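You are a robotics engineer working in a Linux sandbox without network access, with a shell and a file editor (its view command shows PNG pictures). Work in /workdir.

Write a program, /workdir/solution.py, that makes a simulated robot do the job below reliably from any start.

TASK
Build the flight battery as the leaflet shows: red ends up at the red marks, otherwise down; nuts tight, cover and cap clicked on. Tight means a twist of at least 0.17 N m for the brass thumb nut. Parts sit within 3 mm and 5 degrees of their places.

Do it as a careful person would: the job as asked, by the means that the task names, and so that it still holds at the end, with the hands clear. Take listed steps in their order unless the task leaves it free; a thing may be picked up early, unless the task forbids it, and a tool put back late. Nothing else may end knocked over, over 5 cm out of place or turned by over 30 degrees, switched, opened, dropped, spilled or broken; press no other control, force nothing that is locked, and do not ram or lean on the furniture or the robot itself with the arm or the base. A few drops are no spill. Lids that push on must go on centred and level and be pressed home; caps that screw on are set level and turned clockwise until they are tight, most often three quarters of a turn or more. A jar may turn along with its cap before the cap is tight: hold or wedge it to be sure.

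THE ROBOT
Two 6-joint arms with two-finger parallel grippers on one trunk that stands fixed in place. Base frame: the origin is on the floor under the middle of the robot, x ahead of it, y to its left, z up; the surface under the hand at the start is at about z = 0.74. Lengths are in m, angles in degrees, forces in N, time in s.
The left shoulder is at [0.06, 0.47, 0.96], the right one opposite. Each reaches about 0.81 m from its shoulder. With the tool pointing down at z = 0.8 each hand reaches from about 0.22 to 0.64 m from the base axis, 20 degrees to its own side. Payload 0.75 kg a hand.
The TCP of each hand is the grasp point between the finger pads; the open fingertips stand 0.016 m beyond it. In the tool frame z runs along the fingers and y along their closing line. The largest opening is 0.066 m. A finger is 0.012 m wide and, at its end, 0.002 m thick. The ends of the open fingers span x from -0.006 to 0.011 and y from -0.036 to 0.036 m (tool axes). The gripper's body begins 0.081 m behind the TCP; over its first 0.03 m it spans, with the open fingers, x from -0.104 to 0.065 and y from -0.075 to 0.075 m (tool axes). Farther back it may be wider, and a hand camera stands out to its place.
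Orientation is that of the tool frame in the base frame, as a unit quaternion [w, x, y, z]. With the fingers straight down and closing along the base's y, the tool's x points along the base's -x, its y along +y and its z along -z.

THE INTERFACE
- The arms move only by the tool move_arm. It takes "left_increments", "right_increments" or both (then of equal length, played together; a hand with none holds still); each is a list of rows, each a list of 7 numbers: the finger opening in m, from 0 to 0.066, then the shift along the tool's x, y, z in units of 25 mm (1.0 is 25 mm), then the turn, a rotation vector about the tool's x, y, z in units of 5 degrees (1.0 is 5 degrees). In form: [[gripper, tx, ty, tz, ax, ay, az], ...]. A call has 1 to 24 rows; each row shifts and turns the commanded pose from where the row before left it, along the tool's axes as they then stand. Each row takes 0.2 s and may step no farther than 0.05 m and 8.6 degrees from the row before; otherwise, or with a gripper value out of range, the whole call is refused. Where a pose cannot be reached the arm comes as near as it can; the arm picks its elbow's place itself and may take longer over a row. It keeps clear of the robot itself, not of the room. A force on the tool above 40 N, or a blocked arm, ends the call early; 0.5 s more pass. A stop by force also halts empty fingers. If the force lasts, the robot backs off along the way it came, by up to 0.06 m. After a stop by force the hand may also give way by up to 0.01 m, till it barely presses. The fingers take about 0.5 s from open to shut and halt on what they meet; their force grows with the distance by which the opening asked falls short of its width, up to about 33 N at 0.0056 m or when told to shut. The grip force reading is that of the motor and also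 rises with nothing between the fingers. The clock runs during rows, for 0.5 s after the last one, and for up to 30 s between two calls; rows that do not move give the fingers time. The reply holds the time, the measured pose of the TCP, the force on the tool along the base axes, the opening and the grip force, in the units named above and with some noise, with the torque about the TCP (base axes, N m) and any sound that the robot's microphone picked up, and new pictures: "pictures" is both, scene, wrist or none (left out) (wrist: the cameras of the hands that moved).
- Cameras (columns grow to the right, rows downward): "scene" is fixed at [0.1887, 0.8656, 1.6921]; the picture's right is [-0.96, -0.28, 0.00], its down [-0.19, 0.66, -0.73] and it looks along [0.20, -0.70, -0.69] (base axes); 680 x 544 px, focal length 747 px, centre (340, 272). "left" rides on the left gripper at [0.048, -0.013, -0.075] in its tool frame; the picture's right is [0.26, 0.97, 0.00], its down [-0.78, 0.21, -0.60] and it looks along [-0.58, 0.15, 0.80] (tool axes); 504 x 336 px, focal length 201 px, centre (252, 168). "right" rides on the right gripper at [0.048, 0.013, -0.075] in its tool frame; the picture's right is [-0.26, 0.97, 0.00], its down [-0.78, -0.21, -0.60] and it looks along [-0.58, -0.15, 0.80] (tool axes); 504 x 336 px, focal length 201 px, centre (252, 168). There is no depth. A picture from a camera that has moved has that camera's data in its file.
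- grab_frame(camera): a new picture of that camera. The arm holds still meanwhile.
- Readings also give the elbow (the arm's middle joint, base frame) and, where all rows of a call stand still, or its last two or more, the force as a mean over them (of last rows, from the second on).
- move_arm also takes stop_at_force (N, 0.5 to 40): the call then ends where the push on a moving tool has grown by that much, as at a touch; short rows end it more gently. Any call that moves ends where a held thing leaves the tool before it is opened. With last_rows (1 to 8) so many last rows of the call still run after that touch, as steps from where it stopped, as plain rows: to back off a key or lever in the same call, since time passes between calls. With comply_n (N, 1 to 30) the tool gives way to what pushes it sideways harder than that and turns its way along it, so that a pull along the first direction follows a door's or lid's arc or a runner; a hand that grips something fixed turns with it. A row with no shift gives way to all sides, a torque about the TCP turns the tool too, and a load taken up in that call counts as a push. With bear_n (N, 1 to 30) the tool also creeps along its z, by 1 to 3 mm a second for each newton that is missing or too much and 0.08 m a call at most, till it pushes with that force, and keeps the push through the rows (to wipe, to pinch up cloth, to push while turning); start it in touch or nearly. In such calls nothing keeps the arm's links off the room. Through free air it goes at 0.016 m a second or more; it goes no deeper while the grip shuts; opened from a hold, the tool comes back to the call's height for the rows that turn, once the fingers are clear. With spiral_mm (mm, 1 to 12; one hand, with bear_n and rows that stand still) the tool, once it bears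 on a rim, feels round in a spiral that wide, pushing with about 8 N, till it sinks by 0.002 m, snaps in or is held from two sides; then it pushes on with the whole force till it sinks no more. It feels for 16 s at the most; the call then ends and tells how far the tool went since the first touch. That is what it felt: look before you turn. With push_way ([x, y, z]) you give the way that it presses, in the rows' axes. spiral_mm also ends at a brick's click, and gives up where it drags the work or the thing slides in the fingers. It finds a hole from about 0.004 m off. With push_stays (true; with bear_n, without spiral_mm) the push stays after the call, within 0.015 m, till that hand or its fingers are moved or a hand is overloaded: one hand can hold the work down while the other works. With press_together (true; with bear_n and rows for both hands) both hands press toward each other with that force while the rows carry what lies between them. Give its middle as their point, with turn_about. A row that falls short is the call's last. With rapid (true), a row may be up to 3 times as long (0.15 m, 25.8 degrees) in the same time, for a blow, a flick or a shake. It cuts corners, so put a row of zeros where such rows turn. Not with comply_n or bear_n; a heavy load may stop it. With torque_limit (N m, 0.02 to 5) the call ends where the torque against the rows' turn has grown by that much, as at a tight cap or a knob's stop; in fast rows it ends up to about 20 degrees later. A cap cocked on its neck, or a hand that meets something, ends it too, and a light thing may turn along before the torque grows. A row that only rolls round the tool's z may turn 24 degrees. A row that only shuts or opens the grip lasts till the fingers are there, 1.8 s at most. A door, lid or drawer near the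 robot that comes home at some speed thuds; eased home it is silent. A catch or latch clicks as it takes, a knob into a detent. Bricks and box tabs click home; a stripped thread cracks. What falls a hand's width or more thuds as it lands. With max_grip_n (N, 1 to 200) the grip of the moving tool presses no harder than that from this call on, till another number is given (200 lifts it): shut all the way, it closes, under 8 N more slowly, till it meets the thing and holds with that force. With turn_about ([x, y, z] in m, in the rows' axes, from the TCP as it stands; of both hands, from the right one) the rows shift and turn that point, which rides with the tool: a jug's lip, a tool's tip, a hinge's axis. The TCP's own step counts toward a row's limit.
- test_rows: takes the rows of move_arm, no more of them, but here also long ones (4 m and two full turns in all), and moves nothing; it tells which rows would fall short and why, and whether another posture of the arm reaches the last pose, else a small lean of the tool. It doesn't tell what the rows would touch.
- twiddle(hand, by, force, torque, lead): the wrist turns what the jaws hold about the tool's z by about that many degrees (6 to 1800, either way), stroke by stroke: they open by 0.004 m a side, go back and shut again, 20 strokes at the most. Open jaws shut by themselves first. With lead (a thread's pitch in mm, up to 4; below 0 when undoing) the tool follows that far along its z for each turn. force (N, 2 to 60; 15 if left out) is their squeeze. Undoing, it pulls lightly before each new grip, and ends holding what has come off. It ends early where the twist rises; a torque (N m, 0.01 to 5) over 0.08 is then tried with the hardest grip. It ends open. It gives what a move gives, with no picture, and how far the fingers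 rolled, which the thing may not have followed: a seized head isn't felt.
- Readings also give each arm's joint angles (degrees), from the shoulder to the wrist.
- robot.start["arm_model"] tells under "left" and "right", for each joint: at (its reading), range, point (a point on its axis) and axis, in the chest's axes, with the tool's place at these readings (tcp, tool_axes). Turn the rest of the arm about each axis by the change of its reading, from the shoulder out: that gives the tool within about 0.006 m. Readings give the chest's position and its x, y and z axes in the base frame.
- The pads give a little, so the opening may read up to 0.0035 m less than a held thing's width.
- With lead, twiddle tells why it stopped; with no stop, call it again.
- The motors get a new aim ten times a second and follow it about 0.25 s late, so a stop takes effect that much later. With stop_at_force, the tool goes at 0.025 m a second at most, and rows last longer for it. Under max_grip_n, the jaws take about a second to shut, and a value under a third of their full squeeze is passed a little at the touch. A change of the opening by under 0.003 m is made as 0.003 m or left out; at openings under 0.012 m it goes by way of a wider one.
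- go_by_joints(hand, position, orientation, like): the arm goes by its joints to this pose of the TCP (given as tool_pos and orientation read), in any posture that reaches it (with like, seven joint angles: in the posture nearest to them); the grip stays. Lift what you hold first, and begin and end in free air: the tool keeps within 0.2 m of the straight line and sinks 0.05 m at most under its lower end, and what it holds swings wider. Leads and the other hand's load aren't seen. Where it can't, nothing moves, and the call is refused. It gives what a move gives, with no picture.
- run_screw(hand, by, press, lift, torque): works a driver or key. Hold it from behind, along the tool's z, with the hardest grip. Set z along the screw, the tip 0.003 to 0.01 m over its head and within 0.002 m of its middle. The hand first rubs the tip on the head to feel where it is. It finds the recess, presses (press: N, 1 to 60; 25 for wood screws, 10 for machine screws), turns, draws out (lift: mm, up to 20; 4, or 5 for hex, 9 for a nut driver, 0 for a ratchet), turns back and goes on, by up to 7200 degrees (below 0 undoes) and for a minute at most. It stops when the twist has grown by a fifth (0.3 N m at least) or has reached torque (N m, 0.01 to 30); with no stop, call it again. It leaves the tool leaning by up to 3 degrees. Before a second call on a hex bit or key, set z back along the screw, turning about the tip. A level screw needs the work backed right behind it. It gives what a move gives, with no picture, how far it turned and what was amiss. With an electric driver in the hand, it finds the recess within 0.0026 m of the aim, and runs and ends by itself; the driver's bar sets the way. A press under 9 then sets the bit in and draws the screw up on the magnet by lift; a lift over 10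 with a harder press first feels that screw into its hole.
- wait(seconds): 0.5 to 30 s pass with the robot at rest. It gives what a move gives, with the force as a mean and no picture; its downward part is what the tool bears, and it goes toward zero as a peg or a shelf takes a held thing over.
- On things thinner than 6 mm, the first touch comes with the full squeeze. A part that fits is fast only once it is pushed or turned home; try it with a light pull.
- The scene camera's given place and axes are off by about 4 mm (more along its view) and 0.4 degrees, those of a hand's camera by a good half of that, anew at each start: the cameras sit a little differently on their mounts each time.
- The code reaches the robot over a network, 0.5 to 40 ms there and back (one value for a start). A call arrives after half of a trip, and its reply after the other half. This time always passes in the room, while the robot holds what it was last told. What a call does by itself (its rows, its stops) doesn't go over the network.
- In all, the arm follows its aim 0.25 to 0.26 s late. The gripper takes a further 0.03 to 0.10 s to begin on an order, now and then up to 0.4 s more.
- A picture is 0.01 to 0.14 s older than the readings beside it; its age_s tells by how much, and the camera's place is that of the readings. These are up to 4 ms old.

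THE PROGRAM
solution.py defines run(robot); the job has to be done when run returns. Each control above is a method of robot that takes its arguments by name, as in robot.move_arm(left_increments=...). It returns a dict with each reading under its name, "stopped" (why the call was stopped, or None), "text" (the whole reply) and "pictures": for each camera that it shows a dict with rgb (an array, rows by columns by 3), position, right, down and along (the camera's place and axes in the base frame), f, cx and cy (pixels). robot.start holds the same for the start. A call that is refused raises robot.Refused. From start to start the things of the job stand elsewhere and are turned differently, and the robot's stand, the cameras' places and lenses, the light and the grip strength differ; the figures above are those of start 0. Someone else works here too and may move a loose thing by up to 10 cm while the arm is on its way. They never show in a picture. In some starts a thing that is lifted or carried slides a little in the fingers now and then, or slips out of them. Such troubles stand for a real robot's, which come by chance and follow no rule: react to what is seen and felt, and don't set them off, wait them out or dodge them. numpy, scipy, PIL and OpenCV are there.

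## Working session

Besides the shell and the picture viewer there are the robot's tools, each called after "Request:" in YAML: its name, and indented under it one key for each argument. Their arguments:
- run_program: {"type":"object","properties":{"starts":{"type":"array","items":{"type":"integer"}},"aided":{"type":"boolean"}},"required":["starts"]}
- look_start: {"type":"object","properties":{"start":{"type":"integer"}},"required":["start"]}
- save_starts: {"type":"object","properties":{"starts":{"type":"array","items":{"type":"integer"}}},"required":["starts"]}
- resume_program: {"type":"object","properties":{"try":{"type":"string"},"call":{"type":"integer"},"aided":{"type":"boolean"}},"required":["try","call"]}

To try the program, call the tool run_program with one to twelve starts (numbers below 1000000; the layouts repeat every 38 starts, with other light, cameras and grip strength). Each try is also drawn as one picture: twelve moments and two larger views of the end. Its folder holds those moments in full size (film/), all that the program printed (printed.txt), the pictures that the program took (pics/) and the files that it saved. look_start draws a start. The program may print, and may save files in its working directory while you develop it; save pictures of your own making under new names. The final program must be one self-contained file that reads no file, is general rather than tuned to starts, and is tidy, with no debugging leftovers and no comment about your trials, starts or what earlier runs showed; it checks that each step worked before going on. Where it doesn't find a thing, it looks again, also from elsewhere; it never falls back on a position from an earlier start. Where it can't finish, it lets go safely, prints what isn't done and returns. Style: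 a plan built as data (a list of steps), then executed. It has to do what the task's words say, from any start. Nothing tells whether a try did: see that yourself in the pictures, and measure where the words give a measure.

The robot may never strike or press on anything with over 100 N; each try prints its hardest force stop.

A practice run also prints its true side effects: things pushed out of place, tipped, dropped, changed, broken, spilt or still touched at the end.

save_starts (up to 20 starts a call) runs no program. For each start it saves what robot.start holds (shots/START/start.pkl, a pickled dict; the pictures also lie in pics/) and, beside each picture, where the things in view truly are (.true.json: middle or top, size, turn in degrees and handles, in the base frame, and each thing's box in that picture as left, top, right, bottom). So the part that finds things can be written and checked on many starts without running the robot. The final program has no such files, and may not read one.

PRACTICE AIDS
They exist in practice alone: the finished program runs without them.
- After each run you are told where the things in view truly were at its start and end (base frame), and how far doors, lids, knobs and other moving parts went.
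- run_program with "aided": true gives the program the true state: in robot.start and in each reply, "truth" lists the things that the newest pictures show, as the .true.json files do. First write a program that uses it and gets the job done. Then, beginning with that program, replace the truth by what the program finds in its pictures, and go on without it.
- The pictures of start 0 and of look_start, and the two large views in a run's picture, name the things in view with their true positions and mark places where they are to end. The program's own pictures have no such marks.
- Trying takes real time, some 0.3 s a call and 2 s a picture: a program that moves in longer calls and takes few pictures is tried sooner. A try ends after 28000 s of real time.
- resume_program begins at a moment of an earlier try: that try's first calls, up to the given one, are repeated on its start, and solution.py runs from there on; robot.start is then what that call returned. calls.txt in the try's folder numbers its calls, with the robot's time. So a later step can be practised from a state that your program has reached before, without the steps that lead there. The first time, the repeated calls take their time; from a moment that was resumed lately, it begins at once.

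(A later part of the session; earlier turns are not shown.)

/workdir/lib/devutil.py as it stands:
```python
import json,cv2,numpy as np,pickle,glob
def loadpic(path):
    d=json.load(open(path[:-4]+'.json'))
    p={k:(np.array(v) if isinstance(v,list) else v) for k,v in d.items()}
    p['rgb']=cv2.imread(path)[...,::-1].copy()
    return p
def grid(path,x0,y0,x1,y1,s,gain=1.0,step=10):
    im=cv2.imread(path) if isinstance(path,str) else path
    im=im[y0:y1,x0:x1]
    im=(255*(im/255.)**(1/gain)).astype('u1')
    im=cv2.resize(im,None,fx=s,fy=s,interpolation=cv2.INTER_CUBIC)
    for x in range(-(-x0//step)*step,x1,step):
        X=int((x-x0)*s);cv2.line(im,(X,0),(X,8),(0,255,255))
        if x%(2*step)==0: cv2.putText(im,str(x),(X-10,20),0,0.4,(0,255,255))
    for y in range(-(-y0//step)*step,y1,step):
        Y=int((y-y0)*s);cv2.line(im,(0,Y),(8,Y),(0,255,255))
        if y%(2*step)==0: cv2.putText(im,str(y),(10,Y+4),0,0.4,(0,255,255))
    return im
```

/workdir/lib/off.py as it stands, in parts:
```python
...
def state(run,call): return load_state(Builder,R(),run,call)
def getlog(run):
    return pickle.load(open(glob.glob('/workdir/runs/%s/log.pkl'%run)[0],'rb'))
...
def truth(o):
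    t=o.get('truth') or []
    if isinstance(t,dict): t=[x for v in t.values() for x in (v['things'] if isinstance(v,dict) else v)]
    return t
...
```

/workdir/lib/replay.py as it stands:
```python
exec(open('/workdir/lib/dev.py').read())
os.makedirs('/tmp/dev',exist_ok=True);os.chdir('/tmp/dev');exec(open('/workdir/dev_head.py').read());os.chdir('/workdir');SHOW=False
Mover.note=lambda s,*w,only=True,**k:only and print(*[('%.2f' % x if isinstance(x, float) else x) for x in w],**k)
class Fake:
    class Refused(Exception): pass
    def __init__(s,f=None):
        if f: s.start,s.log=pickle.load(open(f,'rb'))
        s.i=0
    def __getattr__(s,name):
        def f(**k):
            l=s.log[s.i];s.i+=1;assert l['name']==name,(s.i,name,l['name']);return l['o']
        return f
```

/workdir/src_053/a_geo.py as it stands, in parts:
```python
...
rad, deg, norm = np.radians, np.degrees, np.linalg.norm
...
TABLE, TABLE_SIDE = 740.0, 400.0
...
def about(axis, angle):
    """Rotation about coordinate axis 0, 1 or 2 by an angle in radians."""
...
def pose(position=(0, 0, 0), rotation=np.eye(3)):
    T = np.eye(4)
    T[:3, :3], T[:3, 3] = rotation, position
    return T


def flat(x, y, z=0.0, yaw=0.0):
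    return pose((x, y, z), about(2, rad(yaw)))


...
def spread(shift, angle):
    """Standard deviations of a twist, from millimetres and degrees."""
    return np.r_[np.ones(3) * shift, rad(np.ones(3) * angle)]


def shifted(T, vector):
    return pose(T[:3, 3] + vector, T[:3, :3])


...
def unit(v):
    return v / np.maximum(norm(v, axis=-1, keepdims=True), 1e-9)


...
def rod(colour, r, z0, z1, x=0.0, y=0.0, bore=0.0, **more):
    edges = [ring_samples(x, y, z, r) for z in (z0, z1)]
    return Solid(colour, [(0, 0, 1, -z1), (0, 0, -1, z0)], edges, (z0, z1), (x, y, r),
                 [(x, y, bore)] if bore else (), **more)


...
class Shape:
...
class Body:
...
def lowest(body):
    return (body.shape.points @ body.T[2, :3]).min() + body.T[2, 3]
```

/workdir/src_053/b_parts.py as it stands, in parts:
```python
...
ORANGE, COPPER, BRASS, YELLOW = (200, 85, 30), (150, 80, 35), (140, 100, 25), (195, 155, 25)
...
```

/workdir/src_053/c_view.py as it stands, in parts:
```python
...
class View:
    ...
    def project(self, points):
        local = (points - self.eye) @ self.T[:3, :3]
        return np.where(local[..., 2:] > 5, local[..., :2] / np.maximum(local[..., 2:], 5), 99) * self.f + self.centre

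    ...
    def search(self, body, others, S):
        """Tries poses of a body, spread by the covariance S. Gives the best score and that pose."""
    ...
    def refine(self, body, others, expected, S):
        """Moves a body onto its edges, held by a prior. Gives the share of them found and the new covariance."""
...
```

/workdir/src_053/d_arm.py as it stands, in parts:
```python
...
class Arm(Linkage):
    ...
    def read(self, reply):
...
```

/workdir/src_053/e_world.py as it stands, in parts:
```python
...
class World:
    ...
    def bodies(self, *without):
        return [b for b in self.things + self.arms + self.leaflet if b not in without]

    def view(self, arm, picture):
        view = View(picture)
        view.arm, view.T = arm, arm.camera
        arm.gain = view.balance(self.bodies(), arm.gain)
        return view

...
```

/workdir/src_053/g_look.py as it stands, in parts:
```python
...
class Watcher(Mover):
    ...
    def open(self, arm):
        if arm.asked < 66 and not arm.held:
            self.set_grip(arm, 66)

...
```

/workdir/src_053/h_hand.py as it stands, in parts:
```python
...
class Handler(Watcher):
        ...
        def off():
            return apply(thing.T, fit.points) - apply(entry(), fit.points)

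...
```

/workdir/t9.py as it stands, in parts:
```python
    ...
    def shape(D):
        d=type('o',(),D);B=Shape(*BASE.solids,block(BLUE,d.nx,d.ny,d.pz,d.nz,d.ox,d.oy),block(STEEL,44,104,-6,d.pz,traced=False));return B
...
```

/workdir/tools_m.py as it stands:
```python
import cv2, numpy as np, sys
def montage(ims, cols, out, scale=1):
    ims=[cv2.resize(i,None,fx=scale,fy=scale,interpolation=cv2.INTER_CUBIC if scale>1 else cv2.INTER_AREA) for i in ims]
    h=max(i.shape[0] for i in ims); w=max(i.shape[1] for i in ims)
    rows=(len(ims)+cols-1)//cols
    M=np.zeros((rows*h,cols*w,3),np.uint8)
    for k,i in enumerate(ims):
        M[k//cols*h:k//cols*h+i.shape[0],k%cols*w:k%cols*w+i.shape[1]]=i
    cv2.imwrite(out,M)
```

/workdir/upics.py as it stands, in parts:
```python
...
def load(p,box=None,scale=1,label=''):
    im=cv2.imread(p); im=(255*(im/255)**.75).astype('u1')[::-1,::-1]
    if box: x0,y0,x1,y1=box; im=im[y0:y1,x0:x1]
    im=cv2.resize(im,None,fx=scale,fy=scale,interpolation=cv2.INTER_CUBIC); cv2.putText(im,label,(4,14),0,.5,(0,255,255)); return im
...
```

View /workdir/v/m.png

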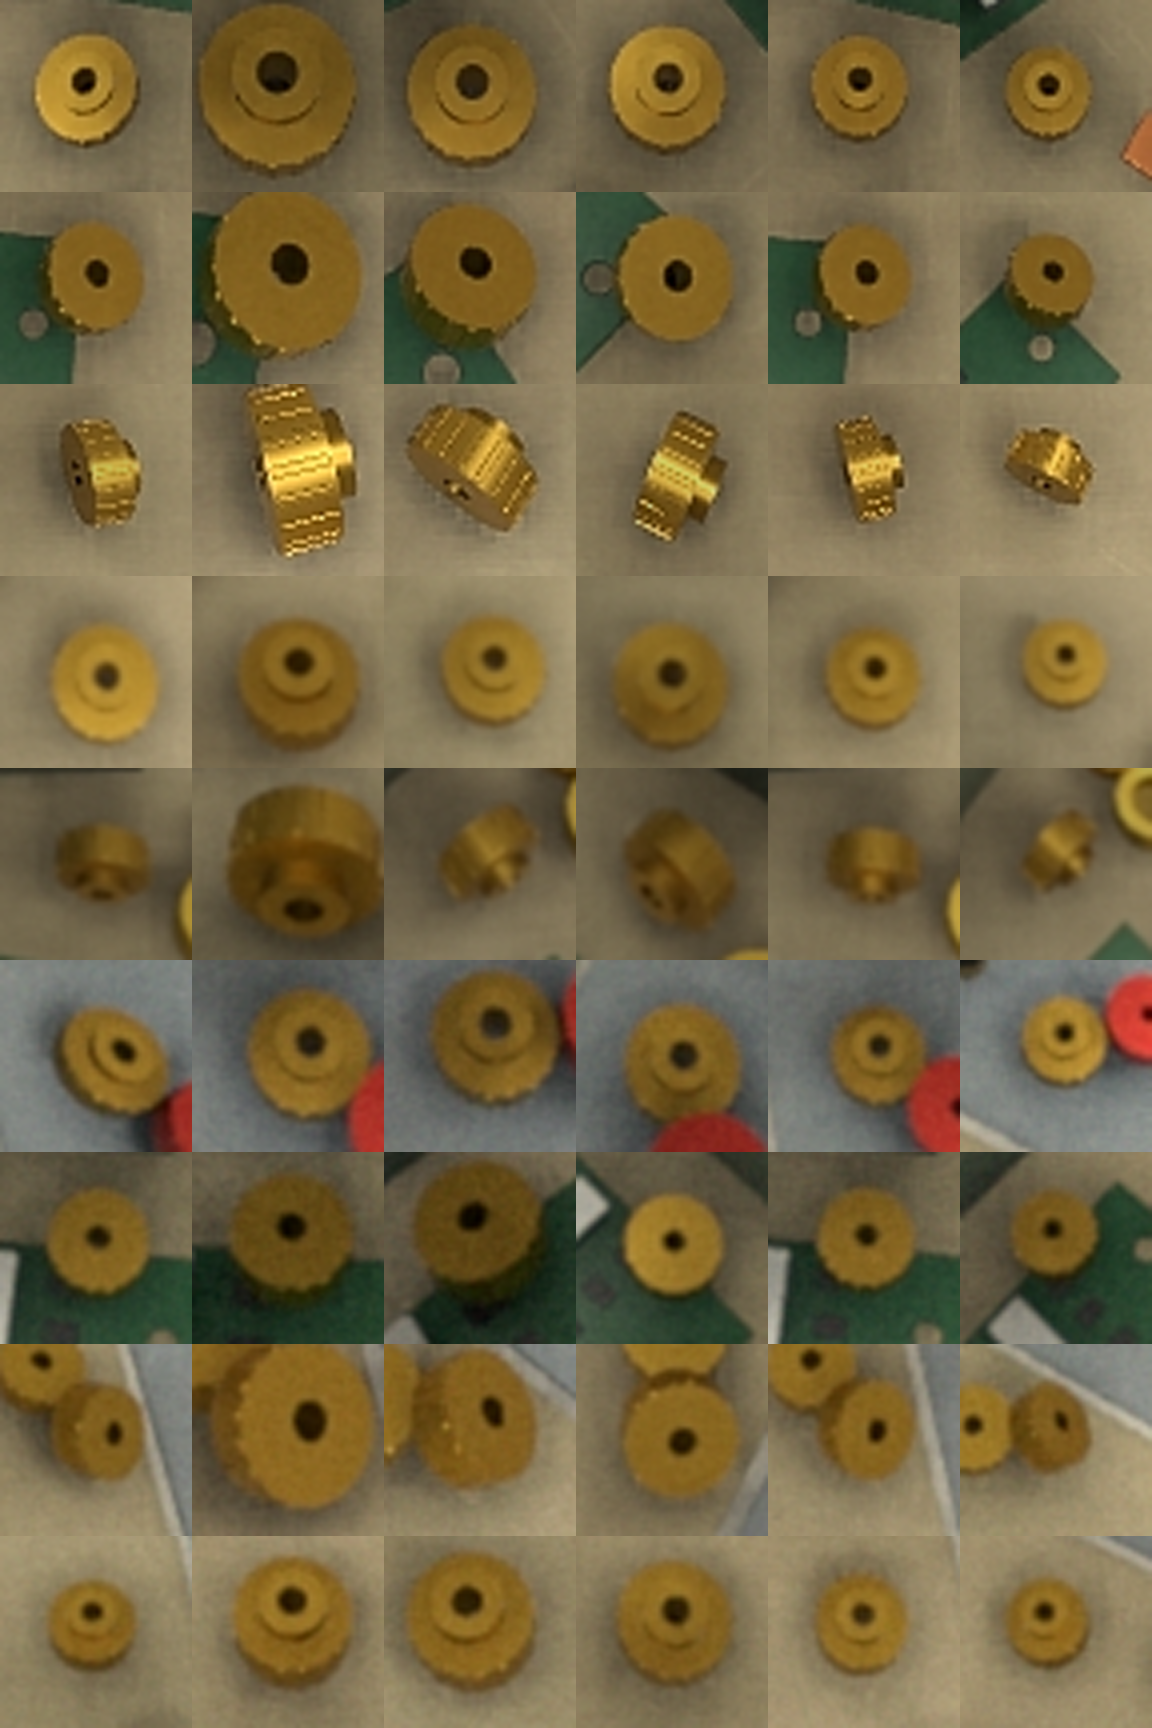

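```bash
cd /workdir && nproc && cat lib/dev.py | head -30; cat > t24.py <<'EOF'
exec(open('/workdir/lib/off.py').read())
from multiprocessing import Pool
CASES=pickle.load(open('v/fallen.pkl','rb'))
def tipped(shape,angle):
    R=about(1,rad(angle)); T=pose(-R@shape.middle*(1,1,0),R)
    return shifted(T,-lowest(Body('',shape,T))*Z)
PL=Shape(rod(BRASS,12.5,4.5,14,bore=3.3,shade=1),rod(BRASS,7,0,5,bore=3.3,shade=1),rod((49,35,9),3.4,1,13,traced=False,shade=1))
def job(a):
    ci,k=a; c=CASES[ci]; n,p=c['views'][k]
    B=state(c['run'],n); v=B.world.view(B.right,p); others=B.world.bodies()
    P=1000*np.array(c['t']['centre'])
    S=np.diag(spread((4,4,1.2),(1.2,1.2,8))**2); out=[]
    t=time.time()
    for tilt in (0,41,90,180):
        gs=[Body('nut',PL,flat(*P[:2],TABLE,yaw)@tipped(PL,tilt)) for yaw in (range(0,360,20) if tilt%180 else [0])]
        f=sorted((v.search(g,others,S) for g in gs),key=lambda f:-f[0])[:2]
        res=[]
        for sc,T0 in f:
            b=Body('nut',PL,T0); s=v.refine(b,others,T0,S)[0] or 0; res.append((s,sc))
        out.append(max(res))
    return ci,k,c['t']['tilt'],int(norm(v.eye-P)),int(deg(np.arccos(unit(v.eye-P)[2]))),out,time.time()-t
with Pool(4) as pool:
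    for ci,k,tilt,d,a,out,t in pool.imap(job,[(i,k) for i,c in enumerate(CASES) if c['t']['centre'][2]<.76 for k in range(len(c['views']))]):
        print(ci,k,'%3d'%tilt,d,a,' | '.join('%.2f %.2f'%o for o in out),' ->',(0,41,90,180)[np.argmax([o[0] for o in out])],(0,41,90,180)[np.argmax([o[1] for o in out])],'%.1f'%t)
EOF
OMP_NUM_THREADS=1 python3 t24.py
```

```text
2
import sys,glob,json,pickle,os
sys.path.insert(0,'/workdir');sys.path.insert(0,'/workdir/lib')
exec(''.join(open(f).read() for f in sorted(glob.glob('/workdir/src/[a-y]_*.py'))))
from devutil import loadpic,grid
from tools_m import montage
np.set_printoptions(precision=2,suppress=True,linewidth=160)
def overlay(view,edges,off=None,trust=None,box=None,s=4,gain=1.4,pad=12):
    if box is None:
        lo=np.maximum(edges.pixel.min(0)-pad,0).astype(int);hi=np.minimum(edges.pixel.max(0)+pad,view.size).astype(int)
    else: lo,hi=np.array(box[:2]),np.array(box[2:])
    if s<0: s=-s/max(hi-lo)
    im=np.clip(view.rgb[lo[1]:hi[1],lo[0]:hi[0],::-1],0,255)
    im=cv2.resize((255*(im/255)**(1/gain)).astype('u1'),None,fx=s,fy=s,interpolation=cv2.INTER_CUBIC)
    for i in range(len(edges)):
        p=(edges.pixel[i]+0.5-lo)*s-0.5
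        c=(0,255,0) if trust is None or (trust[i]>0.3 and abs(off[i])<0.7) else (0,0,255) if trust[i]>0.3 else (255,0,255)
        cv2.circle(im,tuple(np.round(p*16).astype(int)),14,c,-1,cv2.LINE_AA,4)
    return im
def world_twist(c):
    B=np.eye(6);B[:3,3:]=np.cross(np.eye(3),c);return B   # twist about c -> twist about origin
0 0 180 224 15 1.00 0.70 | 0.64 0.57 | 0.64 0.37 | 1.00 0.71  -> 0 180 0.7
0 1 180 141 15 0.89 0.62 | 0.67 0.45 | 0.49 0.30 | 1.00 0.65  -> 180 180 0.9
0 2 180 171 15 0.96 0.66 | 0.82 0.48 | 0.57 0.31 | 1.00 0.67  -> 180 180 0.8
0 3 180 192 14 0.95 0.65 | 0.69 0.51 | 0.55 0.34 | 1.00 0.66  -> 180 180 0.6
0 4 180 230 15 1.00 0.68 | 0.76 0.56 | 0.56 0.38 | 1.00 0.71  -> 0 180 0.6
0 5 180 259 15 1.00 0.71 | 0.84 0.59 | 0.56 0.43 | 1.00 0.71  -> 0 0 0.6
1 0  18 222 14 0.81 0.74 | 0.60 0.63 | 0.59 0.45 | 0.85 0.77  -> 180 180 0.7
1 1  18 141 15 0.72 0.66 | 0.63 0.52 | 0.58 0.37 | 0.69 0.70  -> 0 180 0.8
1 2  18 170 15 0.70 0.62 | 0.64 0.53 | 0.62 0.43 | 0.80 0.74  -> 180 180 0.6
1 3  18 192 14 0.95 0.71 | 0.76 0.62 | 0.55 0.40 | 0.83 0.68  -> 0 0 0.7
1 4  18 231 15 0.78 0.73 | 0.78 0.62 | 0.65 0.45 | 0.78 0.74  -> 0 180 0.6
1 5  18 259 15 0.68 0.68 | 0.00 0.75 | 0.00 0.60 | 0.00 0.00  -> 0 41 0.4
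2 0  90 229 22 0.51 0.43 | 0.55 0.49 | 0.98 0.66 | 0.42 0.43  -> 90 90 0.4
2 1  90 139 15 0.36 0.30 | 0.39 0.34 | 0.85 0.63 | 0.35 0.30  -> 90 90 0.7
2 2  90 170 15 0.51 0.36 | 0.50 0.42 | 0.96 0.55 | 0.40 0.37  -> 90 90 0.6
2 3  90 191 14 0.38 0.26 | 0.42 0.31 | 0.94 0.53 | 0.38 0.29  -> 90 90 0.5
2 4  90 232 15 0.42 0.35 | 0.42 0.41 | 0.92 0.62 | 0.42 0.35  -> 90 90 0.5
2 5  90 259 15 0.60 0.44 | 0.61 0.52 | 1.00 0.74 | 0.53 0.45  -> 90 90 0.4
4 0 180 216 12 0.93 0.75 | 0.73 0.61 | 0.55 0.41 | 1.00 0.76  -> 180 180 0.5
4 1 180 181 26 0.80 0.65 | 0.75 0.55 | 0.55 0.45 | 0.98 0.73  -> 180 180 0.6
4 2 180 210 18 0.93 0.73 | 0.70 0.61 | 0.52 0.47 | 1.00 0.76  -> 180 180 0.5
4 3 180 191 17 0.90 0.66 | 0.79 0.51 | 0.50 0.37 | 1.00 0.70  -> 180 180 0.6
4 4 180 231 18 0.90 0.72 | 0.74 0.60 | 0.56 0.46 | 1.00 0.75  -> 180 180 0.5
4 5 180 259 17 0.93 0.74 | 0.80 0.63 | 0.45 0.51 | 1.00 0.76  -> 180 180 0.4
5 0  90 229 24 0.47 0.31 | 0.84 0.47 | 1.00 0.50 | 0.46 0.33  -> 90 90 0.6
5 1  90 140 36 0.54 0.47 | 0.54 0.45 | 1.00 0.64 | 0.38 0.47  -> 90 90 0.9
5 2  90 210 18 0.44 0.26 | 0.42 0.31 | 0.90 0.51 | 0.41 0.29  -> 90 90 0.7
5 3  90 191 26 0.38 0.31 | 0.79 0.45 | 0.88 0.50 | 0.32 0.32  -> 90 90 0.7
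5 4  90 230 18 0.39 0.32 | 0.65 0.43 | 0.92 0.51 | 0.42 0.31  -> 90 90 0.6
5 5  90 259 18 0.41 0.27 | 0.30 0.40 | 0.44 0.31 | 0.50 0.27  -> 180 41 0.5
6 0 180 246 29 0.74 0.67 | 0.80 0.63 | 0.57 0.56 | 0.88 0.76  -> 180 180 0.5
6 1 180 180 17 0.78 0.64 | 0.66 0.52 | 0.51 0.40 | 0.84 0.67  -> 180 180 0.6
6 2 180 170 17 0.78 0.63 | 0.61 0.53 | 0.43 0.41 | 0.91 0.68  -> 180 180 0.6
6 3 180 190 17 0.73 0.66 | 0.63 0.52 | 0.52 0.46 | 0.85 0.67  -> 180 180 0.5
6 4 180 231 17 0.75 0.62 | 0.71 0.56 | 0.62 0.52 | 0.83 0.69  -> 180 180 0.5
6 5 180 260 17 0.87 0.74 | 0.71 0.68 | 0.51 0.53 | 0.95 0.75  -> 180 180 0.5
7 0   0 219 17 0.78 0.69 | 0.65 0.63 | 0.62 0.46 | 0.89 0.68  -> 180 0 0.7
7 1   0 180 27 0.75 0.57 | 0.71 0.53 | 0.66 0.44 | 0.72 0.61  -> 0 180 0.8
7 2   0 168 31 0.72 0.57 | 0.54 0.46 | 0.59 0.45 | 0.56 0.57  -> 0 180 0.8
7 3   0 229 17 0.76 0.73 | 0.74 0.67 | 0.65 0.50 | 0.92 0.70  -> 180 0 0.7
7 4   0 230 17 0.75 0.70 | 0.68 0.64 | 0.57 0.47 | 0.70 0.68  -> 0 0 0.7
7 5   0 260 22 0.91 0.67 | 0.91 0.61 | 0.95 0.54 | 0.00 0.00  -> 90 0 0.6
8 0  41 243 28 0.68 0.49 | 0.98 0.74 | 0.62 0.58 | 0.69 0.50  -> 41 41 0.5
8 1  41 140 26 0.59 0.45 | 0.94 0.64 | 0.43 0.40 | 0.61 0.41  -> 41 41 0.7
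8 2  41 169 16 0.60 0.54 | 1.00 0.77 | 0.57 0.48 | 0.60 0.58  -> 41 41 0.6
8 3  41 191 16 0.70 0.56 | 1.00 0.67 | 0.54 0.39 | 0.70 0.51  -> 41 41 0.6
8 4  41 230 16 0.61 0.60 | 0.90 0.71 | 0.51 0.51 | 0.58 0.56  -> 41 41 0.5
8 5  41 259 17 0.73 0.58 | 1.00 0.73 | 0.68 0.59 | 0.69 0.61  -> 41 41 0.5
9 0 180 235 25 0.87 0.77 | 0.82 0.64 | 0.57 0.56 | 1.00 0.82  -> 180 180 0.5
9 1 180 181 25 0.88 0.73 | 0.76 0.60 | 0.64 0.52 | 1.00 0.80  -> 180 180 0.6
9 2 180 169 22 0.86 0.72 | 0.73 0.59 | 0.54 0.47 | 1.00 0.78  -> 180 180 0.7
9 3 180 189 16 0.90 0.71 | 0.71 0.56 | 0.44 0.41 | 1.00 0.74  -> 180 180 0.6
9 4 180 235 16 0.94 0.77 | 0.67 0.64 | 0.53 0.48 | 1.00 0.80  -> 180 180 0.4
9 5 180 262 21 0.93 0.76 | 0.98 0.71 | 0.00 0.66 | 1.00 0.87  -> 180 180 0.2
```

```bash
cd /workdir && cat lib/ed.py; cat runs/054_start*/printed.txt | cut -c1-700; cat tail.py; grep -h "STATE" runs/054_start{2,4,9,30,36}/notes.txt | tr '\n' ' '
```

```text
def sub(f,a,b,n=1):
    f='/workdir/src/'+f if not f.startswith('/') else f
    s=open(f).read(); assert a in s,(f,a); open(f,'w').write(s.replace(a,b,n))
def between(f,a,b,new):
    """Replace from the start of a up to (not including) b; b=None: to the end."""
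    f='/workdir/src/'+f if not f.startswith('/') else f
    s=open(f).read(); i=s.index(a); j=len(s) if b is None else s.index(b,i+1)
    open(f,'w').write(s[:i]+new+s[j:])
cap lost
nut from 125 moved 1 z 747.0 tilt 0 | nut from 116 moved 37 z 747.0 tilt 180 | nut from 85 moved 2 z 747.0 tilt 0 | nut from 126 moved 2 z 747.0 tilt 0 | nut from 128 moved 2 z 747.0 tilt 0 | nut from 135 moved 9 z 749.0 tilt 18 | 178 15
cap lost
nut from 112 moved 63 z 747.0 tilt 0 | nut from 103 moved 98 z 747.0 tilt 180 | nut from 105 moved 3 z 747.0 tilt 0 | nut from 107 moved 2 z 747.0 tilt 0 | nut from 128 moved 2 z 749.0 tilt 0 | 162 14
cap lost
nut from 108 moved 11 z 747.0 tilt 0 | nut from 105 moved 9 z 747.0 tilt 0 | nut from 110 moved 8 z 747.0 tilt 0 | nut from 126 moved 8 z 747.0 tilt 0 | nut TROUBLE the nut slipped out of the fingers
136 16
cap no grip
nut from 121 moved 74 z 750.0 tilt 41 | nut from 102 moved 37 z 747.0 tilt 180 | 96 13
cap lost
nut from 127 moved 4 z 747.0 tilt 0 | nut from 115 moved 81 z 747.0 tilt 0 | nut from 131 moved 45 z 752.0 tilt 90 | nut from 112 moved 6 z 826.0 tilt 0 | 145 15
cap lost
nut from 104 moved 4 z 747.0 tilt 0 | nut from 108 moved 26 z 747.0 tilt 180 | nut from 126 moved 3 z 747.0 tilt 0 | nut from 120 moved 29 z 752.0 tilt 90 | 139 15


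def run(robot):
    builder = Builder(robot)
    undone = execute(builder, PLAN)
    if undone:
        builder.give_up()
        print("Not done: " + ", ".join(step.name for step in undone))
81 STATE fallen 83 STATE view 85 STATE view 87 STATE view 89 STATE view 91 STATE view 168 STATE fallen 170 STATE view 172 STATE view 174 STATE view 176 STATE view 178 STATE view 178 STATE end 103 STATE fallen 105 STATE view 107 STATE view 109 STATE view 111 STATE view 113 STATE view 135 STATE fallen 137 STATE view 139 STATE view 141 STATE view 143 STATE view 145 STATE view 145 STATE end 80 STATE fallen 82 STATE view 84 STATE view 86 STATE view 88 STATE view 90 STATE view 129 STATE fallen 131 STATE view 133 STATE view 135 STATE view 137 STATE view 139 STATE view 139 STATE end 85 STATE fallen 87 STATE view 89 STATE view 91 STATE view 93 STATE view 95 STATE view 152 STATE fallen 154 STATE view 156 STATE view 158 STATE view 160 STATE view 162 STATE view 162 STATE end 56 STATE fallen 58 STATE view 60 STATE view 62 STATE view 64 STATE view 66 STATE view 85 STATE fallen 87 STATE view 89 STATE view 92 STATE view 94 STATE view 96 STATE view 96 STATE end 
```

```bash
cd /workdir && cat > t25.py <<'EOF'
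exec(open('/workdir/lib/off.py').read())
start,L=getlog('054_start9'); ims=[]
for n in (129,131,133,135,137,139):
    o=L[n-1]['o']; B=state('054_start9',n); v=B.world.view(B.right,o['pictures']['right'])
    ts=[t for t in truth(o) if 'cap' in t['name']]
    print(n,[(t['name'],t['centre'],t['tilt'],t['size']) for t in ts])
    u=v.project(np.array([586.,-335,747])).astype(int); lo=u-50; k=3
    im=np.pad(np.clip(v.rgb,0,255).astype('u1')[...,::-1],((60,60),(60,60),(0,0)))[lo[1]+60:lo[1]+160,lo[0]+60:lo[0]+160]
    ims.append(np.ascontiguousarray(cv2.resize(im,None,fx=k,fy=k,interpolation=cv2.INTER_CUBIC)[::-1,::-1]))
montage(ims,3,'/workdir/v/m.png')
EOF
OMP_NUM_THREADS=1 python3 t25.py
```

```text
129 []
131 []
133 []
135 []
137 []
139 []
```

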